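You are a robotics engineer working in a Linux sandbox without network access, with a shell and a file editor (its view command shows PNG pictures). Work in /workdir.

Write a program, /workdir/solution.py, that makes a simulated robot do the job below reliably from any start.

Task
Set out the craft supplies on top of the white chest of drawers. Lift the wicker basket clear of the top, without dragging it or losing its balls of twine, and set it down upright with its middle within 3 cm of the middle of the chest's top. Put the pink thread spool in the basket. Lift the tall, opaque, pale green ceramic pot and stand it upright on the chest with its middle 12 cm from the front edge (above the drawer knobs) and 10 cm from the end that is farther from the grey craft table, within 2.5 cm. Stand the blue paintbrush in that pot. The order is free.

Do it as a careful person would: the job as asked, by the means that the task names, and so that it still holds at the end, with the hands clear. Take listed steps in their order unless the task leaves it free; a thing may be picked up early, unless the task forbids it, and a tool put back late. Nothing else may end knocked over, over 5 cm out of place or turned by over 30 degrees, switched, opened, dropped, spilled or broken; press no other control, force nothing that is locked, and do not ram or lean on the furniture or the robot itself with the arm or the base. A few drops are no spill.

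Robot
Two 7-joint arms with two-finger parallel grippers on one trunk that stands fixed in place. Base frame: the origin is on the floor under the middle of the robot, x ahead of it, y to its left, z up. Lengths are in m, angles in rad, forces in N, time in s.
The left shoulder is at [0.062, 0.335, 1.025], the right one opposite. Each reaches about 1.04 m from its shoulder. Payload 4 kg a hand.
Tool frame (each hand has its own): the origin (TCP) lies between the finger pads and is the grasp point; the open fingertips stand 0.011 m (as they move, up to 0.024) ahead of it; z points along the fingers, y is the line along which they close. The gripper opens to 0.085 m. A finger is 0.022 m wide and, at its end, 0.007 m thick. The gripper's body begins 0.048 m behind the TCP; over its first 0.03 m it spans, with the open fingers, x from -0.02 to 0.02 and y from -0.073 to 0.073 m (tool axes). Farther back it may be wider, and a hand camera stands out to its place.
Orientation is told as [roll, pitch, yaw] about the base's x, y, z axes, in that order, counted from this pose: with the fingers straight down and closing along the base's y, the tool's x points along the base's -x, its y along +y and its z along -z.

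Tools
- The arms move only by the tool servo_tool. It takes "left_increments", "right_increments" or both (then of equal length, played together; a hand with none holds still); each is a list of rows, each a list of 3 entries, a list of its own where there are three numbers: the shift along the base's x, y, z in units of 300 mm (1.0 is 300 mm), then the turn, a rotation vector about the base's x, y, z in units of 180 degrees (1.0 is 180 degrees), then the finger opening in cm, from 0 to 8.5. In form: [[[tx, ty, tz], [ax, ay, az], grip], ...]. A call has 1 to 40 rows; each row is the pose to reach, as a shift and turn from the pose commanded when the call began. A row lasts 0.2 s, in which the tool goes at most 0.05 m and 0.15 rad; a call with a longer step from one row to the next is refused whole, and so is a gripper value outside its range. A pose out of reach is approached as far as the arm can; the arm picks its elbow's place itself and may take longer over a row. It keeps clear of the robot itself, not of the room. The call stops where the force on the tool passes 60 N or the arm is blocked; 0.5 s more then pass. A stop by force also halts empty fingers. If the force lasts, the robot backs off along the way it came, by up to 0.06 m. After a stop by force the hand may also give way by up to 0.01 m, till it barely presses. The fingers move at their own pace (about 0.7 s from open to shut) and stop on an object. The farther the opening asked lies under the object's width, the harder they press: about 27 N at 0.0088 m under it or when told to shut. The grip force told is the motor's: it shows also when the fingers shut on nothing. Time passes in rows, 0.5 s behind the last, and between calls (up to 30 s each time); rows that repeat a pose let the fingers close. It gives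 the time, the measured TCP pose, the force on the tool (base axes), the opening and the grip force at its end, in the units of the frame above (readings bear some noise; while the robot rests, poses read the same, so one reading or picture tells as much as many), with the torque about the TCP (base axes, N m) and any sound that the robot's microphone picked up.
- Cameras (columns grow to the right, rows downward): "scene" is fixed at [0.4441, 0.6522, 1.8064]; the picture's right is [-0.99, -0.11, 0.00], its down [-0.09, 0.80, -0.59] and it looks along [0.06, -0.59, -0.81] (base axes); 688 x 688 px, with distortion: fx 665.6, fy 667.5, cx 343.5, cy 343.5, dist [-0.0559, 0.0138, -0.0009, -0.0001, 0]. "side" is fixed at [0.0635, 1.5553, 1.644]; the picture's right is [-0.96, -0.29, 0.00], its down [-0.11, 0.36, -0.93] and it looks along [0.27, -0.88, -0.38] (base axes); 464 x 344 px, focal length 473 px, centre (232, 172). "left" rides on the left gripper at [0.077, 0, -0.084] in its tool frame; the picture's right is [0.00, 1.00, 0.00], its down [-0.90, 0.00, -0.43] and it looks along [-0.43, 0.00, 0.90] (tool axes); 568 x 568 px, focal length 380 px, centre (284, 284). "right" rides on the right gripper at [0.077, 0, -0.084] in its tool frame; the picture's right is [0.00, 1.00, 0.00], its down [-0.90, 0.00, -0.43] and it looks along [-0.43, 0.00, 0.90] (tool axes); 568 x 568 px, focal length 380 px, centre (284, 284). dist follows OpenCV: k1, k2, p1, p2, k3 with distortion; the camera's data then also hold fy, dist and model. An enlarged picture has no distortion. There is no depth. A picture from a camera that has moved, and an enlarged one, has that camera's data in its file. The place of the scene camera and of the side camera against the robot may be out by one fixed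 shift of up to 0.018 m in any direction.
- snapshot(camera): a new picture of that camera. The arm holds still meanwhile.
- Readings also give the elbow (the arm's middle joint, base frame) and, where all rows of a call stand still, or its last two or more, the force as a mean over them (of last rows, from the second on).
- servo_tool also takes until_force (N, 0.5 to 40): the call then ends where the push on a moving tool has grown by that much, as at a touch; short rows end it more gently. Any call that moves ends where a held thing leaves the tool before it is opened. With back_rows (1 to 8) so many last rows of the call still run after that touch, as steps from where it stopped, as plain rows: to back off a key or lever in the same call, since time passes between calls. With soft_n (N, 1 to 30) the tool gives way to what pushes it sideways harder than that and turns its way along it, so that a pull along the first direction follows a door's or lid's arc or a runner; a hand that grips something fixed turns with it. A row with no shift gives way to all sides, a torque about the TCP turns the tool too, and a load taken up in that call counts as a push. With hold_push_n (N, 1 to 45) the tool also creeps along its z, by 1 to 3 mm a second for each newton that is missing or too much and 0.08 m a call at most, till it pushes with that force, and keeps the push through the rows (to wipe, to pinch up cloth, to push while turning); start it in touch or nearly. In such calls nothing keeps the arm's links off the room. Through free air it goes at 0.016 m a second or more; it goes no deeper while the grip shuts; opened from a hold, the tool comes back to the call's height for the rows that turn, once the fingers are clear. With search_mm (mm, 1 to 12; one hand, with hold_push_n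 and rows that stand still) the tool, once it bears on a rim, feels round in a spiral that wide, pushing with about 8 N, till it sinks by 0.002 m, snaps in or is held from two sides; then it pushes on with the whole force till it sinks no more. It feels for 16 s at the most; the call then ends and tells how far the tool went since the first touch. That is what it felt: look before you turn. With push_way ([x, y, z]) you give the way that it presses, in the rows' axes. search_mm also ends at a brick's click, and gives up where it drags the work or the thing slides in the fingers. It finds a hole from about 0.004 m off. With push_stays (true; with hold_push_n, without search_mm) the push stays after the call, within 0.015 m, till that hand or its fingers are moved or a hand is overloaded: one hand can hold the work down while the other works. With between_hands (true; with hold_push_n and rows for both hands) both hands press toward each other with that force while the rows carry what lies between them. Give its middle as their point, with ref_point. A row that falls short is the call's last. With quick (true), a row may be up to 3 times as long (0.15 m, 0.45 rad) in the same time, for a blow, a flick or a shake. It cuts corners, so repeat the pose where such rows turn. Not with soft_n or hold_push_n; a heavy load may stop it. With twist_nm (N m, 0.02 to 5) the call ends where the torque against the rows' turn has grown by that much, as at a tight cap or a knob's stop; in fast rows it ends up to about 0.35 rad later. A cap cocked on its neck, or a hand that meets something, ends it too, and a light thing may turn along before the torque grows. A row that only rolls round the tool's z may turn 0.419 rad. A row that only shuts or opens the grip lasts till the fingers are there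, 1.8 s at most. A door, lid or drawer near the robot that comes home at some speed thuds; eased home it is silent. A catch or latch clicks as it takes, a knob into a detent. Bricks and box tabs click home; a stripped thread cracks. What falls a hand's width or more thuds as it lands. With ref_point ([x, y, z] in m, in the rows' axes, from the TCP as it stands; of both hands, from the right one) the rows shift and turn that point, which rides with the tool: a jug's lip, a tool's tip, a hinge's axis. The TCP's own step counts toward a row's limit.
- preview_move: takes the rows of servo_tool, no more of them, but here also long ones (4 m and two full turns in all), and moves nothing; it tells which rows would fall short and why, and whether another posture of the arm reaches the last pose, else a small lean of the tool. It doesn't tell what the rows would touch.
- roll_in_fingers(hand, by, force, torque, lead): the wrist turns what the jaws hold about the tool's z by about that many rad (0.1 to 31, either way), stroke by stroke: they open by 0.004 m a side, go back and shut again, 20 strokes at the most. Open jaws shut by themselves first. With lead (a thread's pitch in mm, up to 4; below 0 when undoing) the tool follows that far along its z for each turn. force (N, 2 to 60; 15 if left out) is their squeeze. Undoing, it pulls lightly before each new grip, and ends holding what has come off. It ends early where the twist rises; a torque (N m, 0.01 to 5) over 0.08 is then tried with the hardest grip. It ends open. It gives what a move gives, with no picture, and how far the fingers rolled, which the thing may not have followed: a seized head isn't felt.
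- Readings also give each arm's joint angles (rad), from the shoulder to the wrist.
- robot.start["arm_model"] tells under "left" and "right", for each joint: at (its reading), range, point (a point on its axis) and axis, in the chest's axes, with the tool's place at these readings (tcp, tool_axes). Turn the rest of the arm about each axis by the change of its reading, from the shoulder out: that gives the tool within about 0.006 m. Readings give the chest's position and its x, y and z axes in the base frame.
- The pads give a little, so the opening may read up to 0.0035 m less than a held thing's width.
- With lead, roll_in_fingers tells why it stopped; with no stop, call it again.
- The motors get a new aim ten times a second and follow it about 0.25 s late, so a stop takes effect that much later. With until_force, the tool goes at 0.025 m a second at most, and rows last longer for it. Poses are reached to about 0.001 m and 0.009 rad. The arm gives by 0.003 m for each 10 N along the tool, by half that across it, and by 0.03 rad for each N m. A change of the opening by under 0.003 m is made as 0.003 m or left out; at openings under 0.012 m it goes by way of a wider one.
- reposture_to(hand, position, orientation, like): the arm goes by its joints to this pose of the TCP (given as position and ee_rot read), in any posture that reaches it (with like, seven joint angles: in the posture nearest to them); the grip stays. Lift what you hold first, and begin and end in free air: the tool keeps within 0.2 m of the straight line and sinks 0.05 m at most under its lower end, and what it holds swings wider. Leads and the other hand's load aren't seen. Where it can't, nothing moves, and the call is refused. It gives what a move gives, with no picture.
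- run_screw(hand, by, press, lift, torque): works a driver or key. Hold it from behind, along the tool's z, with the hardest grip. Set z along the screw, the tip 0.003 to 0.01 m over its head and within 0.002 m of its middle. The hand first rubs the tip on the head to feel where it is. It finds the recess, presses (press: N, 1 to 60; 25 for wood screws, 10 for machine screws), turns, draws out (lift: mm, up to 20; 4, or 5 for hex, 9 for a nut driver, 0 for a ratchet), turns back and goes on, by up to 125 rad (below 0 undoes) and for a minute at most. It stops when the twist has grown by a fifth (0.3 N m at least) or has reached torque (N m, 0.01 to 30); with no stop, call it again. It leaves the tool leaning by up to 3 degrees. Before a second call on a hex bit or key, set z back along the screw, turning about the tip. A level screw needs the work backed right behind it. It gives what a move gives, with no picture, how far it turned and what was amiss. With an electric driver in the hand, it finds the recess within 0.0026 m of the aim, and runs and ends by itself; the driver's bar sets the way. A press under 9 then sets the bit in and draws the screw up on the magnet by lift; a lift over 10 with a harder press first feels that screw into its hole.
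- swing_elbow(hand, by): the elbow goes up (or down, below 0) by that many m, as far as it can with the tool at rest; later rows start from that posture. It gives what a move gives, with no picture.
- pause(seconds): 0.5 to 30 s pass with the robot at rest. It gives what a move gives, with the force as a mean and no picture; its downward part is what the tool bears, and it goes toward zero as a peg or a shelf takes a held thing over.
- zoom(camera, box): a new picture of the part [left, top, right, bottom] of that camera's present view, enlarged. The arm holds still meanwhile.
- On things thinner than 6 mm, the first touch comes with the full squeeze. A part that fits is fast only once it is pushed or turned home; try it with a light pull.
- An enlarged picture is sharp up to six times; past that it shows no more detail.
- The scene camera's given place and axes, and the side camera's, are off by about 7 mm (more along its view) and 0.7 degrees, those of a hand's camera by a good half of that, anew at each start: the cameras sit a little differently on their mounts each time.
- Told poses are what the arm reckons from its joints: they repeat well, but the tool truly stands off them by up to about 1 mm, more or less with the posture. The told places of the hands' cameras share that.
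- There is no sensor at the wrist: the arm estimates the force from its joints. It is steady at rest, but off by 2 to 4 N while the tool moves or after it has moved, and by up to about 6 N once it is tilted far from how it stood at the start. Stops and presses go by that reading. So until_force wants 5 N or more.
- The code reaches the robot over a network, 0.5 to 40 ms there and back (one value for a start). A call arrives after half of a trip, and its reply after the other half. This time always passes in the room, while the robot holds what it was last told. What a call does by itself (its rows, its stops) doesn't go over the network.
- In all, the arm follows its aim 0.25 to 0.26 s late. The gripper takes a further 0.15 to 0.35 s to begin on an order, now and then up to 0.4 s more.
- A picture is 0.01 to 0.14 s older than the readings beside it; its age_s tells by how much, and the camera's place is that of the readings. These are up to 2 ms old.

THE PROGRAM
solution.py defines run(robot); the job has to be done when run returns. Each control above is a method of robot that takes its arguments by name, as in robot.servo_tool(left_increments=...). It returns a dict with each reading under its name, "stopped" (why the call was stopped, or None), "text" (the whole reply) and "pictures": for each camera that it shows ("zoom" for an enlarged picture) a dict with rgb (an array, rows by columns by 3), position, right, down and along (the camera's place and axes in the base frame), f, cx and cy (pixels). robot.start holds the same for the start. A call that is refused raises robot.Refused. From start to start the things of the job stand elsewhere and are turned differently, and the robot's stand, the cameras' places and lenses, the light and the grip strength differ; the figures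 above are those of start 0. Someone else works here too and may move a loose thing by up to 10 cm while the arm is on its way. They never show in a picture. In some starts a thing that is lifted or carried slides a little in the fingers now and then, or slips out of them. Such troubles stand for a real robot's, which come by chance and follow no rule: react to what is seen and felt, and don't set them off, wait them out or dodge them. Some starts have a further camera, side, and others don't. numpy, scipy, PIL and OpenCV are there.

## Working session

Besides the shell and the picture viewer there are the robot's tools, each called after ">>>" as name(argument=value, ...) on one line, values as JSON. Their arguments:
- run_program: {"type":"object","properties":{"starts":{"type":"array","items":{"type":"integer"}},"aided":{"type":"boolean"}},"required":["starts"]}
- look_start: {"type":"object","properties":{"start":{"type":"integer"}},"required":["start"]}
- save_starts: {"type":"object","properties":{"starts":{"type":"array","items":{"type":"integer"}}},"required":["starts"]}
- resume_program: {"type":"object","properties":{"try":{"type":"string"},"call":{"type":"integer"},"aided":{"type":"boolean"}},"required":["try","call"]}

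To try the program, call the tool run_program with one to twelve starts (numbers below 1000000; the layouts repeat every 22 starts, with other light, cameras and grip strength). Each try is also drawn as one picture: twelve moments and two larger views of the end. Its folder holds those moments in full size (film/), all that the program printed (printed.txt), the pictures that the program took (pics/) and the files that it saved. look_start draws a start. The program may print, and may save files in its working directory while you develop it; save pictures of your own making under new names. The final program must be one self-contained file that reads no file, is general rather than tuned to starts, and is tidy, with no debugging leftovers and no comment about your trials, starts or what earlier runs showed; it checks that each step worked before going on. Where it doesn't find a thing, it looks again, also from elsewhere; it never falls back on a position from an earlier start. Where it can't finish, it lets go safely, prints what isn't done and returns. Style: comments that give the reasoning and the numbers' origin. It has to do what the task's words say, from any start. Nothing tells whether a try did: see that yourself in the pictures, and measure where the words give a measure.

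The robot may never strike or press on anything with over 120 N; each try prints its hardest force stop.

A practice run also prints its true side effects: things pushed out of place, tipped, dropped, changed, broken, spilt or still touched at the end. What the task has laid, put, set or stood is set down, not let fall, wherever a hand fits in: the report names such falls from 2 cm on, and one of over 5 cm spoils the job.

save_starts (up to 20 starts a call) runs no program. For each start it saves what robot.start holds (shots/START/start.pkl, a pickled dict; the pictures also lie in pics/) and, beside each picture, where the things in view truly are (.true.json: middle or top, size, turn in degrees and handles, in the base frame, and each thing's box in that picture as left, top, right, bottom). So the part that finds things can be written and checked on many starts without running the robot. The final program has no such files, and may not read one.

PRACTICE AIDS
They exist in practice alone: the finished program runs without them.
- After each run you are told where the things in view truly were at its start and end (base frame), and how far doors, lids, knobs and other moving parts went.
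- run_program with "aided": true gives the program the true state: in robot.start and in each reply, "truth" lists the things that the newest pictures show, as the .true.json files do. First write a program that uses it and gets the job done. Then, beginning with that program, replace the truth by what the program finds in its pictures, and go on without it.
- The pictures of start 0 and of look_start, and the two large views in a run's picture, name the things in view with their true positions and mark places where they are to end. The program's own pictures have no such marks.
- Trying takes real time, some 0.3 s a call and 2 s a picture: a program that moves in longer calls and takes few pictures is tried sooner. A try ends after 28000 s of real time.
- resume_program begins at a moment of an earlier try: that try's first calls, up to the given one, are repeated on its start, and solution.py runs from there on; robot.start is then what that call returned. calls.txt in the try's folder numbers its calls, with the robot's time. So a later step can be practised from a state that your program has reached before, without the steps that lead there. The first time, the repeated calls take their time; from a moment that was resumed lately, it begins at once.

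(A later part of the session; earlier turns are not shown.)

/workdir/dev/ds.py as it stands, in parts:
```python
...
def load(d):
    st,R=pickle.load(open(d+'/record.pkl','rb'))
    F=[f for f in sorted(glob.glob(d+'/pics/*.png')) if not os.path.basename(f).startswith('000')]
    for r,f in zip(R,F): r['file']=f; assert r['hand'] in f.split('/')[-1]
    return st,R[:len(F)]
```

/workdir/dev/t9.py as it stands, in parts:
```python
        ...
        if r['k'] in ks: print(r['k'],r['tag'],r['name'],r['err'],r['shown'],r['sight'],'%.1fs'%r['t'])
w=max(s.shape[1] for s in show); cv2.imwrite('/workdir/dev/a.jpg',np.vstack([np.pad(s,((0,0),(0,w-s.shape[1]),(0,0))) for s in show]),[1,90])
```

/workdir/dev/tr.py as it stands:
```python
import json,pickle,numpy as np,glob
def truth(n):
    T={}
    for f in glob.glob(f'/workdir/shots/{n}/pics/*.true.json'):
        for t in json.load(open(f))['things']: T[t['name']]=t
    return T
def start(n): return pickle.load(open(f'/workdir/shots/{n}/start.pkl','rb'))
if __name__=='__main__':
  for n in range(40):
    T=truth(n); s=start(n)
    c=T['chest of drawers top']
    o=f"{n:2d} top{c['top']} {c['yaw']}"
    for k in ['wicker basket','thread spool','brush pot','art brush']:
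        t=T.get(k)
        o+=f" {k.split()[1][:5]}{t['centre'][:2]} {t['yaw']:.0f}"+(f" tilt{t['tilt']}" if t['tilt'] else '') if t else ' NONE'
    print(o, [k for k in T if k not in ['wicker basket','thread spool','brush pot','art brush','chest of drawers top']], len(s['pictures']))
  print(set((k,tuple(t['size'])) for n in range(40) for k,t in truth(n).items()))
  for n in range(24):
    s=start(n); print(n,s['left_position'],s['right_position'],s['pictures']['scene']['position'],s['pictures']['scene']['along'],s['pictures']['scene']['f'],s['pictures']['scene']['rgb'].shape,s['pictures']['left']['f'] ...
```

```bash
cd /workdir; echo == 49; grep -A14 "\] basket" runs/016_start49/log.txt | head -24 | cut -c1-170; echo == 45; grep -v "see#.* basket\|see#.* spool" runs/016_start45/log.txt | cut -c1-190 | sed -n '8,100p'
```

```text
== 49
[193.0] basket [ -6.6548 -40.0437   2.26  ] 0.045
   see#44 basket [0.7898 0.249  0.86  ] [ 1. -0.  0.] 34/37 29/36 46/66 2.5s
   see#44 pot None None 0.2s
   see#47 basket [0.7911 0.2494 0.86  ] [ 1.   -0.01  0.  ] 25/27 15/27 48/67 2.0s
   see#47 pot [ 0.6039 -0.1556  0.915 ] [0. 0. 1.] 0/0 0/0 6/22 0.1s
[211.8] SETBACK the pot has been moved None [-0.173  0.562  0.134  1.419 -0.635  0.593  0.648] [ 0.553  0.843 -0.22   0.906  0.653  0.852 -0.995]
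   see#50 basket [0.7902 0.2462 0.86  ] [ 1.   -0.01  0.  ] 69/80 18/36 64/80 2.4s
   see#50 pot [ 0.6042 -0.3063  0.915 ] [0. 0. 1.] 0/0 14/36 10/36 0.2s
   see#50 spool [0.8602 0.362  0.8895] [0. 0. 1.] 22/38 0/8 0/0 0.4s
   see#50 brush [ 0.6235 -0.3078  0.9672] [ 0.49 -0.04  0.87] 0/0 23/34 19/28 0.8s
[233.8] basket [ -6.6607 -40.0428   2.2516] 0.045
   see#53 basket [0.7897 0.2468 0.86  ] [ 1. -0.  0.] 18/37 30/36 49/66 2.6s
   see#53 pot None None 0.2s
   see#56 basket [0.7909 0.2464 0.86  ] [ 1.   -0.01  0.  ] 10/27 21/27 50/67 2.9s
   see#56 pot [ 0.6072 -0.1543  0.915 ] [0. 0. 1.] 0/0 0/0 6/20 0.2s
[253.8] SETBACK the pot has been moved None [-0.182  0.56   0.115  1.424 -0.62   0.579  0.637] [ 0.553  0.836 -0.216  0.92   0.656  0.841 -1.011]
   see#59 basket [0.7902 0.2462 0.86  ] [ 1.   -0.01  0.  ] 69/80 16/35 64/80 2.7s
   see#59 pot [ 0.6035 -0.3058  0.915 ] [0. 0. 1.] 0/0 14/36 10/36 0.2s
   see#59 spool [0.8606 0.3622 0.8895] [0. 0. 1.] 22/38 0/3 0/0 0.4s
   see#59 brush [ 0.6232 -0.3069  0.9683] [ 0.49 -0.05  0.87] 0/0 24/34 19/29 0.7s
[276.0] basket [ -6.7132 -40.034    2.1764] 0.045
   see#62 basket [0.7905 0.2488 0.86  ] [ 1. -0.  0.] 33/37 29/36 47/66 1.8s
   see#62 pot None None 0.1s
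   see#65 basket [0.7909 0.2463 0.86  ] [ 1.   -0.01  0.  ] 9/27 21/27 51/67 1.8s
== 45
   see#7 brush [ 0.6009 -0.2969  0.865 ] [ 0.01 -1.    0.  ] 0/0 28/46 0.7s
[40.7] approach left spool 0.0008495104830563262
[42.8] grip spool [(0.0276, array([0.5692, 0.1308, 0.9005]))]
[43.9] berth spool [0.0434 0.2816 0.0485] [ -9.9077  -9.9445 -44.8937] [-17.9955 -18.0624 -44.8937] 18 0.00488889029100876
   see#11 pot [0.6144 0.2997 0.915 ] [0. 0. 1.] 0/0 19/36 0.1s
   see#11 brush None None 0.3s
[48.5] berth spool [0.0434 0.2816 0.0485] [ -9.9077  -9.9445 -44.8937] [-17.9955 -18.0624 -44.8937] 3 0.00488889029100876
[58.5] set down early by 0.0002359261149217657 [([-0.8, 2.0, 1.8], 0.0276)]
   see#13 pot [0.6142 0.2991 0.915 ] [0. 0. 1.] 15/36 0/0 18/36 0.1s
   see#13 brush [ 0.601  -0.2965  0.865 ] [ 0.02 -1.    0.  ] 6/14 24/46 27/46 1.0s
[67.8] grasp brush right [ 14.9974   0.2778 -88.9386] 0.024 spare_berths
   see#16 brush [ 0.5996 -0.2945  0.865 ] [ 0.02 -1.    0.  ] 42/46 23/46 0.7s
   see#16 pot [0.6141 0.2992 0.915 ] [0. 0. 1.] 0/0 18/36 0.1s
   see#18 brush [ 0.5998 -0.2941  0.865 ] [ 0.02 -1.    0.  ] 43/46 24/45 0.5s
   see#18 pot [0.6143 0.2991 0.915 ] [0. 0. 1.] 0/0 18/36 0.1s
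[88.4] approach left brush 0.004948753696950927
   see#20 brush [ 0.5997 -0.2938  0.865 ] [ 0.02 -1.    0.  ] 38/46 18/43 0.9s
[91.8] grip brush [(0.0093, array([ 0.6002, -0.3208,  0.8874]))]
[93.1] berth brush [-0.1132 -0.1061  0.0274] [ -8.3245 -12.067  150.2066] [ -8.3245 -12.067  150.2066] 47 0.02
   see#22 pot [0.6141 0.2989 0.915 ] [0. 0. 1.] 0/0 18/36 0.1s
[104.5] berth brush [-0.1132 -0.1061  0.0274] [ -8.3245 -12.067  150.2066] [ -8.3245 -12.067  150.2066] 3 0.02
[109.5] set down early by 0.0001862752986507548 [([-1.1, -2.2, -1.2], 0.0093)]
   see#24 pot [0.6142 0.2989 0.915 ] [0. 0. 1.] 15/36 0/0 18/36 0.1s
   see#24 brush [ 0.6708 -0.1181  0.865 ] [-0.87  0.5   0.  ] 24/46 28/46 30/46 1.1s
[121.8] grasp pot left [  0. -40.   0.] 0.085 goal_berths
   see#27 pot [0.614  0.2991 0.915 ] [0. 0. 1.] 24/36 17/36 0.1s
   see#27 brush [ 0.6713 -0.1172  0.865 ] [-0.87  0.48  0.  ] 0/0 31/46 0.9s
   see#29 pot [0.6135 0.299  0.915 ] [0. 0. 1.] 25/36 17/36 0.2s
   see#29 brush [ 0.6713 -0.1172  0.865 ] [-0.87  0.48  0.  ] 0/0 31/46 0.7s
[140.3] approach left pot 0.000801548286026734
   see#31 pot [0.6134 0.2996 0.915 ] [0. 0. 1.] 17/29 13/32 0.2s
[142.7] grip pot [(0.0741, array([0.6133, 0.2997, 0.9501]))]
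[144.0] berth pot [-0.1051 -0.2999  0.0901] [-28.3605 -28.3605 -45.    ] [-28.3605 -28.3605 -45.    ] 23 0.02
   see#33 brush [ 0.745  -0.2245  0.865 ] [0.48 0.87 0.  ] 6/19 16/46 0.7s
[149.2] berth pot [-0.1801  0.0901  0.0901] [-20.0539 -34.7343 -30.    ] [-20.0539 -34.7343 -30.    ] 16 0.02
   see#35 brush [ 0.7176 -0.2741  0.865 ] [-0.48 -0.88  0.  ] 5/7 30/46 0.7s
[155.3] berth pot [-0.1801  0.0901  0.0901] [-20.0539 -34.7343 -30.    ] [-20.0539 -34.7343 -30.    ] 3 0.02
[161.4] set down early by 0.029901662710997926 [([-1.6, 2.7, -0.8], 0.0732)]
[165.2] SETBACK the pot could not be put in its place None [-0.099  0.253 -0.553  2.028  0.237  0.206 -0.084] [ 0.063 -0.229  0.003  1.157 -0.086  1.567  0.115]
   see#37 pot [0.5782 0.0936 0.915 ] [0. 0. 1.] 13/36 11/36 16/36 0.1s
   see#37 brush [ 0.7197 -0.2718  0.865 ] [-0.48 -0.88  0.  ] 13/26 27/46 28/46 0.7s
[173.9] grasp brush right [  13.1554   -7.2066 -118.7141] 0.024 spare_berths
   see#40 brush [ 0.7195 -0.271   0.865 ] [-0.49 -0.87  0.  ] 43/46 29/46 1.0s
   see#40 pot [0.5777 0.0947 0.915 ] [0. 0. 1.] 0/0 17/36 0.2s
   see#42 brush [ 0.7201 -0.2701  0.865 ] [-0.49 -0.87  0.  ] 42/46 29/46 1.1s
   see#42 pot [0.5775 0.0944 0.915 ] [0. 0. 1.] 0/0 16/36 0.2s
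[194.9] approach left brush 0.005345429847809733
   see#44 brush [ 0.7201 -0.2697  0.865 ] [-0.49 -0.87  0.  ] 38/46 18/32 0.8s
[198.1] grip brush [(0.0093, array([ 0.7071, -0.2936,  0.8872]))]
[199.4] berth brush [-0.114  -0.1072  0.0272] [ -5.6908 -14.1826 149.7586] [ -5.6908 -14.1826 149.7586] 50 0.02
   see#46 pot [0.5779 0.0943 0.915 ] [0. 0. 1.] 0/0 17/36 0.1s
[211.5] berth brush [-0.114  -0.1072  0.0272] [ -5.6908 -14.1826 149.7586] [ -5.6908 -14.1826 149.7586] 3 0.02
[216.6] set down early by 3.096528703182104e-05 [([-1.6, -2.8, -2.0], 0.0093)]
   see#48 pot [0.5782 0.0936 0.915 ] [0. 0. 1.] 13/36 11/36 17/36 0.2s
   see#48 brush [ 0.6708 -0.1176  0.865 ] [-0.87  0.49  0.  ] 26/46 29/46 31/46 1.4s
[229.2] grasp pot left [  0. -40.   0.] 0.085 goal_berths
   see#51 pot [0.5774 0.0928 0.915 ] [0. 0. 1.] 23/36 15/36 0.1s
   see#51 brush [ 0.6717 -0.119   0.865 ] [-0.87  0.49  0.  ] 27/32 29/46 0.8s
   see#53 pot [0.5776 0.0928 0.915 ] [0. 0. 1.] 24/36 15/36 0.1s
   see#53 brush [ 0.672  -0.1175  0.865 ] [-0.88  0.48  0.  ] 10/13 31/46 0.9s
[250.3] approach left pot 0.0009947885510207212
   see#55 pot [0.5773 0.0927 0.915 ] [0. 0. 1.] 16/28 12/31 0.2s
[252.5] grip pot [(0.0741, array([0.5778, 0.0934, 0.9504]))]
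[254.3] berth pot [-0.1047 -0.3003  0.0904] [-28.1979 -28.1979 -45.    ] [-28.1979 -28.1979 -45.    ] 16 0.02
   see#57 brush [ 0.7316 -0.213   0.865 ] [-0.34 -0.94  0.  ] 6/9 25/46 0.6s
[258.1] berth pot [-0.1798  0.0896  0.0904] [-34.5353 -19.939  -60.    ] [-34.5353 -19.939  -60.    ] 16 0.02
   see#59 brush [ 0.732  -0.2125  0.865 ] [-0.33 -0.94  0.  ] 7/9 29/46 0.5s
[264.9] berth pot [-0.1798  0.0596  0.0904] [-34.5353 -19.939  -60.    ] [-34.5353 -19.939  -60.    ] 3 0.02
[269.1] set down early by 0.034641766446283404 [([-0.3, 3.7, -0.4], 0.0719)]
[274.1] SETBACK the pot could not be put in its place None [-0.67   0.848 -1.459  1.794  0.82   0.644  0.086] [ 0.045 -0.23  -0.005  1.159 -0.094  1.566  0.124]
   see#61 pot [0.5843 0.0593 0.915 ] [0. 0. 1.] 12/36 12/36 16/36 0.1s
   see#61 brush [ 0.7338 -0.2097  0.865 ] [-0.33 -0.94  0.  ] 22/43 27/46 30/46 1.0s
[285.6] NOWAY no way to move the pot
[285.6] grasp brush right [  14.1443   -4.9939 -109.4467] 0.024 spare_berths
   see#64 brush [ 0.7338 -0.2083  0.865 ] [-0.34 -0.94  0.  ] 43/46 30/46 0.6s
   see#64 pot [0.5838 0.0602 0.915 ] [0. 0. 1.] 0/0 16/36 0.1s
   see#66 brush [ 0.7336 -0.2079  0.865 ] [-0.34 -0.94  0.  ] 42/46 28/43 0.5s
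   see#66 pot [0.584  0.0611 0.915 ] [0. 0. 1.] 0/0 16/36 0.1s
[306.8] approach left brush 0.005054732222797276
   see#68 brush [ 0.7336 -0.2074  0.865 ] [-0.34 -0.94  0.  ] 38/46 20/39 0.8s
[310.0] grip brush [(0.0093, array([ 0.7246, -0.233 ,  0.8871]))]
[311.3] berth brush [-0.113  -0.1056  0.0271] [ -9.5693 -11.8165 150.3735] [ -9.5693 -11.8165 150.3735] 50 0.02
   see#70 pot [0.584  0.0599 0.915 ] [0. 0. 1.] 0/0 16/36 0.1s
[323.4] berth brush [-0.113  -0.1056  0.0271] [ -9.5693 -11.8165 150.3735] [ -9.5693 -11.8165 150.3735] 3 0.02
[329.0] set down early by 0.0001329055918709906 [([-1.3, -1.1, -0.8], 0.0093)]
   see#72 pot [0.5845 0.059  0.915 ] [0. 0. 1.] 12/36 12/36 16/36 0.2s
   see#72 brush [ 0.6692 -0.1181  0.865 ] [-0.87  0.5   0.  ] 26/46 30/46 28/42 1.2s
[341.2] grasp pot left [  0. -40.   0.] 0.085 goal_berths
   see#75 pot [0.5833 0.0584 0.915 ] [0. 0. 1.] 23/36 14/36 0.1s
   see#75 brush [ 0.6697 -0.119   0.865 ] [-0.87  0.49  0.  ] 40/46 27/43 0.6s
   see#77 pot [0.5833 0.0582 0.915 ] [0. 0. 1.] 23/36 13/36 0.1s
   see#77 brush [ 0.6698 -0.1193  0.865 ] [-0.87  0.49  0.  ] 29/34 26/43 0.7s
[360.7] approach left pot 0.0006656678808146792
```

```bash
cd /workdir; for n in 52 54 55 50; do echo == $n; grep -B9 -A5 SETBACK runs/016_start$n/log.txt | cut -c1-200 | grep -v "see#.* basket"; done; grep -h ELBOW runs/016*/log.txt | cut -c1-150; grep -h "   held" runs/016*/log.txt | sed 's/.*foot shift//'
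```

```text
== 52
   see#24 brush [ 0.5578 -0.2033  0.865 ] [ 0.95 -0.32  0.  ] 30/46 31/46 28/46 1.3s
[116.4] grasp brush right [ -9.4938 -28.4582 -18.449 ] 0.024 pot_berths
   see#27 brush [ 0.5554 -0.2049  0.865 ] [ 0.95 -0.32  0.  ] 38/46 21/46 1.2s
   see#27 pot [ 0.6058 -0.2989  0.915 ] [0. 0. 1.] 11/22 9/31 0.2s
   see#29 brush [ 0.5598 -0.2036  0.865 ] [ 0.95 -0.31  0.  ] 37/42 3/46 1.1s
   see#29 pot None None 0.1s
[138.2] approach left brush 0.009210029904414963
[138.2] SETBACK a hand met something on its way to the brush stopped in row 3 (right hand): the force on the tool changed by as much as was asked; the commanded pose now lies on the row's line, as far
   see#31 pot [ 0.6088 -0.2966  0.915 ] [0. 0. 1.] 0/0 17/36 12/36 0.2s
   see#31 spool [0.8609 0.2936 0.8895] [0. 0. 1.] 23/38 20/38 3/38 0.5s
   see#31 brush [ 0.6398 -0.2102  0.865 ] [ 0.91 -0.42  0.  ] 28/46 33/46 27/46 1.3s
[148.5] NOWAY no way to move the brush
== 54
   see#36 pot [ 0.6085 -0.3042  0.915 ] [0. 0. 1.] 0/0 14/36 12/36 0.1s
   see#36 spool [0.8443 0.353  0.8895] [0. 0. 1.] 27/38 6/12 16/25 0.3s
   see#36 brush [ 0.6171 -0.3219  0.9678] [ 0.24 -0.43  0.87] 0/0 23/32 20/31 0.5s
[186.4] basket [ -6.7448 -35.0659   2.1734] 0.045
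   see#39 pot None None 0.1s
   see#42 pot [ 0.6116 -0.1754  0.915 ] [0. 0. 1.] 0/0 0/0 6/21 0.1s
[204.2] SETBACK the pot has been moved None [-0.15   0.599  0.136  1.292 -0.485  0.728  0.476] [ 0.531  0.873 -0.199  0.787  0.492  0.955 -0.836]
   see#45 pot [ 0.6079 -0.3039  0.915 ] [0. 0. 1.] 0/0 15/36 12/36 0.1s
   see#45 spool [0.8445 0.3529 0.8895] [0. 0. 1.] 26/38 5/11 16/25 0.4s
   see#45 brush [ 0.6169 -0.322   0.9678] [ 0.24 -0.43  0.87] 0/0 23/33 20/31 0.5s
[224.8] basket [ -6.7699 -35.0611   2.1324] 0.045
== 55
   see#13 pot [0.5873 0.3316 0.915 ] [0. 0. 1.] 16/36 0/0 16/36 0.2s
   see#13 spool [0.8471 0.3663 0.8895] [0. 0. 1.] 18/38 0/0 22/38 0.4s
   see#13 brush [ 0.5761 -0.1364  0.865 ] [ 0.69 -0.73  0.  ] 24/46 7/46 26/35 1.2s
[69.3] grasp pot left [  0. -40.   0.] 0.085 goal_berths
   see#16 pot [0.5828 0.3304 0.915 ] [0. 0. 1.] 24/36 1/32 0.1s
   see#16 brush [ 0.5768 -0.1372  0.865 ] [ 0.68 -0.73  0.  ] 0/0 32/46 0.5s
   see#18 pot [0.5644 0.2718 0.915 ] [0. 0. 1.] 21/32 3/6 0.1s
[81.9] SETBACK the pot has been moved None [-0.002  0.134  0.009  2.175 -0.045  0.138  0.051] [ 0.084 -0.232  0.012  1.161 -0.075  1.564  0.11 ]
   see#20 pot [0.5666 0.2698 0.915 ] [0. 0. 1.] 17/36 0/0 15/36 0.1s
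   see#20 spool [0.847  0.3666 0.8895] [0. 0. 1.] 17/38 0/0 21/38 0.3s
   see#20 brush [ 0.5765 -0.1366  0.865 ] [ 0.69 -0.73  0.  ] 24/46 7/46 26/35 1.3s
[92.1] grasp pot left [  0. -30.   0.] 0.085 goal_berths
== 50
[37.8] approach left spool 0.0006459731653150421
   see#9 spool [0.4666 0.0594 0.8815] [0. 0. 1.] 22/38 15/24 0.2s
[39.9] grip spool [(0.0272, array([0.4646, 0.06  , 0.9004]))]
[41.0] berth spool [0.1291 0.2807 0.0484] [ 9.8756 -9.8954 44.9426] [ 17.9703 -18.0063  44.9426] 21 0.01120040755942975
   see#11 pot [0.5654 0.2896 0.915 ] [0. 0. 1.] 0/0 14/36 0.1s
   see#11 brush [ 0.6456 -0.1477  0.865 ] [ 0.29 -0.96  0.  ] 0/0 13/19 0.4s
[46.0] berth spool [0.1291 0.2807 0.0484] [ 9.8756 -9.8954 44.9426] [ 17.9703 -18.0063  44.9426] 3 0.01120040755942975
[56.8] set down early by 0.026702534361176773 [([-1.0, 2.5, 1.6], 0.0)]
[56.8] SETBACK the left hand has no hold on the spool stopped in row 3 (left hand): the force on the tool changed by as much as was asked; the commanded pose now lies on the row's line, as far along a
   see#13 pot [0.5651 0.2887 0.915 ] [0. 0. 1.] 18/36 0/0 17/36 0.2s
   see#13 spool [0.804  0.2919 0.8895] [0. 0. 1.] 19/38 19/30 1/1 0.4s
   see#13 brush [ 0.646  -0.1484  0.865 ] [ 0.28 -0.96  0.  ] 25/46 22/46 18/30 1.1s
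[69.5] grasp pot left [-10.3528 -38.637  -15.    ] 0.085 goal_berths
 [4.3002 1.8555 3.9585]
 [ 3.9547 -1.1011  1.5694]
 [5.2009 2.4198 5.688 ]
 [ 2.9495 -0.2933  1.3519]
 [3.8467 0.519  3.4624]
 [4.0045 0.55   0.64  ]
 [4.8156 1.3824 3.094 ]
 [ 4.9135 -0.4626  4.3812]
 [ 4.2252 -1.9273  5.7588]
 [ 0.2097 -0.0205  3.4043]
 [ 4.7417  0.5174 -0.2294]
 [ 3.0747  1.4246 -0.8763]
```

```bash
cd /workdir; cat > dev/sv.py <<'E'
"""Show recorded views by index: sv.py 016_45 31,33 [size]"""
import sys,glob,os,cv2,numpy as np,pickle
a,b=sys.argv[1].split('_'); d=f'/workdir/runs/{a}_start{b}'
F=[f for f in sorted(glob.glob(d+'/pics/*.png')) if not os.path.basename(f).startswith('000')]
S=int(sys.argv[3]) if len(sys.argv)>3 else 500
im=[]
for i in eval(sys.argv[2]):
    x=cv2.resize(cv2.imread(F[i]),(S,S),interpolation=cv2.INTER_AREA); cv2.putText(x,f'{i} '+os.path.basename(F[i]),(5,20),0,.6,(0,0,255),2); im.append(x)
n=min(len(im),1800//S); im+=[im[0]*0]*(-len(im)%n)
cv2.imwrite('/workdir/dev/a.jpg',np.vstack([np.hstack(im[i:i+n]) for i in range(0,len(im),n)]))
E
python dev/sv.py 016_45 "31,33,34,35,55,57,58,59" 450; grep -A8 "360.7" runs/016_start45/log.txt | cut -c1-160; grep -h -A8 "grip pot" runs/01[456]*/log.txt | grep "set down" | awk '{printf "%.3f ", $6}'
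```

```text
[360.7] approach left pot 0.0006656678808146792
   see#79 pot [0.5834 0.0582 0.915 ] [0. 0. 1.] 17/29 10/32 0.2s
[363.5] grip pot [(0.0735, array([0.5831, 0.0583, 0.9508]))]
[364.8] berth pot [-0.1052 -0.2998  0.0908] [-28.4412 -28.4412 -45.    ] [-28.4412 -28.4412 -45.    ] 15 0.02
   see#81 basket [0.8414 0.2652 0.86  ] [ 1. -0.  0.] 0/0 74/80 1.8s
   see#81 brush [ 0.6703 -0.1175  0.865 ] [-0.87  0.49  0.  ] 0/0 27/46 0.7s
[368.3] berth pot [-0.1052 -0.2998  0.0908] [-28.4412 -28.4412 -45.    ] [-28.4412 -28.4412 -45.    ] 3 0.02
[374.5] set down early by 7.805466700309786e-05 [([-2.7, 4.2, -1.1], 0.0735)]
   see#83 basket [0.8412 0.2651 0.86  ] [ 1. -0.  0.] 69/77 20/34 73/80 2.3s
0.000 0.002 0.000 0.000 0.000 0.000 0.000 0.000 0.035 0.000 -0.000 0.000 0.001 0.002 0.001 0.002 0.000 0.030 0.035 0.000 -0.000 0.000 0.006 0.002 0.000 0.000 -0.000 0.006 0.000 -0.000 
```

View /workdir/dev/a.jpg

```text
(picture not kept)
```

```bash
cd /workdir; cat > dev/ce.py <<'E'
"""First-survey errors and look-to-look shifts from the logs."""
import sys,re,glob,pickle,numpy as np; sys.path.insert(0,'/workdir/dev')
from tr import truth
np.set_printoptions(precision=1,suppress=True,linewidth=220)
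KEY={'basket':'wicker basket','pot':'brush pot','spool':'thread spool','brush':'art brush'}
for d in sorted(glob.glob(f'/workdir/runs/{sys.argv[1]}_start*'),key=lambda d:int(d.split('start')[-1])):
    n=int(d.split('start')[-1]); T=truth(n%22); st,R,c,cams=pickle.load(open(d+'/record2.pkl','rb'))
    s=f"{n} chest {(c[0]-T['chest of drawers top']['top'])[:2]*1e3} {np.degrees(np.arctan2(c[1][1],c[1][0])):.2f}"
    for name,t,idx in next(r['found'] for r in R if r['found']): s+=f" {name} {(t[0]-T[KEY[name]]['centre'])[:2]*1e3}"
    M=np.array([.004,.004,.006,.005,.005,.005])
    print(s,'|',cams['left'][1]/M,cams['right'][1]/M)
E
python dev/ce.py "01[56]"; python dev/sv.py 016_49 "0,1,46,49" 800
```

```text
40 chest [1.5 0.6] -0.10 basket [2.2 0.2] pot [4.3 0.7] spool [2.6 1.7] brush [3.7 1.7] | [ 0.4 -0.3  1.8  0.2 -1.2 -1.1] [-0.1  0.7 -0.6  1.3  0.4  1.4]
41 chest [ 1.7 -1.2] -0.05 basket [ 2.1 -2.2] pot [ 3.1 -1.2] spool [ 2.1 -1.3] brush [ 3.9 -1.7] | [-0.4  0.4 -0.6  0.8 -0.9 -0.7] [-0.4 -0.5 -2.3  0.6  0.3 -1.3]
42 chest [0.1 1.3] -0.25 basket [1.1 0.4] pot [2.1 1.6] spool [1.6 2.3] brush [-0.2 -0.8] | [ 0.4 -0.1  1.4 -1.1  0.7 -0.2] [-1.3  0.3  0.7  0.6  1.4 -0.6]
43 chest [ 0.1 -0.8] -0.06 basket [-0.4 -0.8] pot [ 2.  -0.2] spool [ 1.6 -0.6] brush [ 0.8 -0.4] | [ 0.2  0.   0.5  0.7 -0.2  0.8] [-0.2  0.8 -0.   1.1  2.9 -0.2]
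44 chest [ 0.3 -0.3] -0.07 basket [ 0.9 -0.4] pot [2.5 0.5] spool [1.7 0.5] brush [ 1.  -0.1] | [-0.4 -0.6  1.8 -0.4 -0.3  0.4] [ 0.8  0.3  0.4 -0.2  0.9 -0.4]
45 chest [1.1 0.2] 0.05 basket [1.  0.2] pot [ 2.5 -0.8] spool [1.7 0.6] brush [ 1.9 -1.7] | [-0.3 -0.3  1.   1.1 -0.5 -0.4] [-0.9  0.4  0.1  0.  -0.1 -0.3]
46 chest [ 0.8 -1.3] 0.11 basket [ 0.8 -1.8] pot [ 1.7 -1.2] spool [ 1.7 -0.7] brush [ 1.  -2.2] | [ 0.3  0.4  0.  -1.1 -0.3  0. ] [ 0.   1.4 -0.6  1.  -0.2  0.3]
47 chest [1.5 0.4] -0.01 basket [ 3.3 -1.6] pot [ 4.8 -0. ] spool [3.1 0.3] brush [ 3.9 -0.7] | [-0.2  1.2 -0.2  0.9  0.1  2.6] [-0.1 -0.5 -0.7  0.2 -0.   0.2]
48 chest [0.8 0.3] 0.10 basket [0.4 0.7] pot [0.8 0.2] spool [1.5 1.2] brush [ 0.1 -0.6] | [-0.5  0.3 -0.2  1.5  0.7  1. ] [-0.6  0.3  0.5  0.3  2.6  0.5]
49 chest [-1.4 -2.4] 0.04 basket [ 0.1 -5.3] pot [ 1.9 -2.5] spool [-0.2 -2.6] brush [-1.8 -4.8] | [-0.4  0.1 -0.2  0.4  1.6  2.5] [ 0.4  0.3 -0.4  0.2  0.4  0.5]
50 chest [ 0.5 -0.4] 0.04 basket [ 0.7 -0.1] pot [2.2 0.8] spool [1.6 0.3] brush [ 2.  -1.8] | [-0.3 -0.9 -1.1  0.8  0.   1.8] [0.5 0.2 1.5 0.9 1.7 0.6]
51 chest [0.4 0.3] 0.06 basket [-0.3  0.2] pot [0.6 0. ] spool [1.1 0.5] brush [1.1 0.2] | [-0.6 -0.8  0.2 -0.1  1.   0.8] [-0.7 -0.8  0.  -0.1  0.3  0. ]
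52 chest [2.4 1. ] -0.01 basket [2.4 0.9] pot [4.1 1.3] spool [2.8 1.9] brush [5.2 1.6] | [-0.9  0.4 -1.1  0.9 -0.9  1.9] [-0.5 -1.3 -0.3  0.2  0.4 -0.1]
53 chest [ 0.5 -2. ] -0.02 basket [ 0.3 -1.6] pot [ 1.3 -1.1] spool [ 1.3 -1.3] brush [ 3. -3.] | [ 0.6 -0.8  0.7 -0.2  1.2 -1.1] [-0.1  0.5 -2.1  1.2 -0.1  0. ]
54 chest [ 1.5 -2. ] 0.01 basket [ 1.6 -2.9] pot [ 3.7 -1.1] spool [ 2.  -2.2] brush [ 1.9 -2.8] | [-0.3 -0.2  1.4  1.5  0.5 -0.5] [-0.3 -0.  -0.7 -0.7 -0.7  0.2]
55 chest [-1.2 -4.1] -0.05 basket [-0.1 -6.3] pot [ 2.2 -4.3] brush [ 1.4 -7.8] spool [ 2.2 -4.6] | [-1.   1.4 -1.1 -0.2  1.9  1.5] [ 0.2  0.7  0.5 -0.2 -0.1 -0.4]
```

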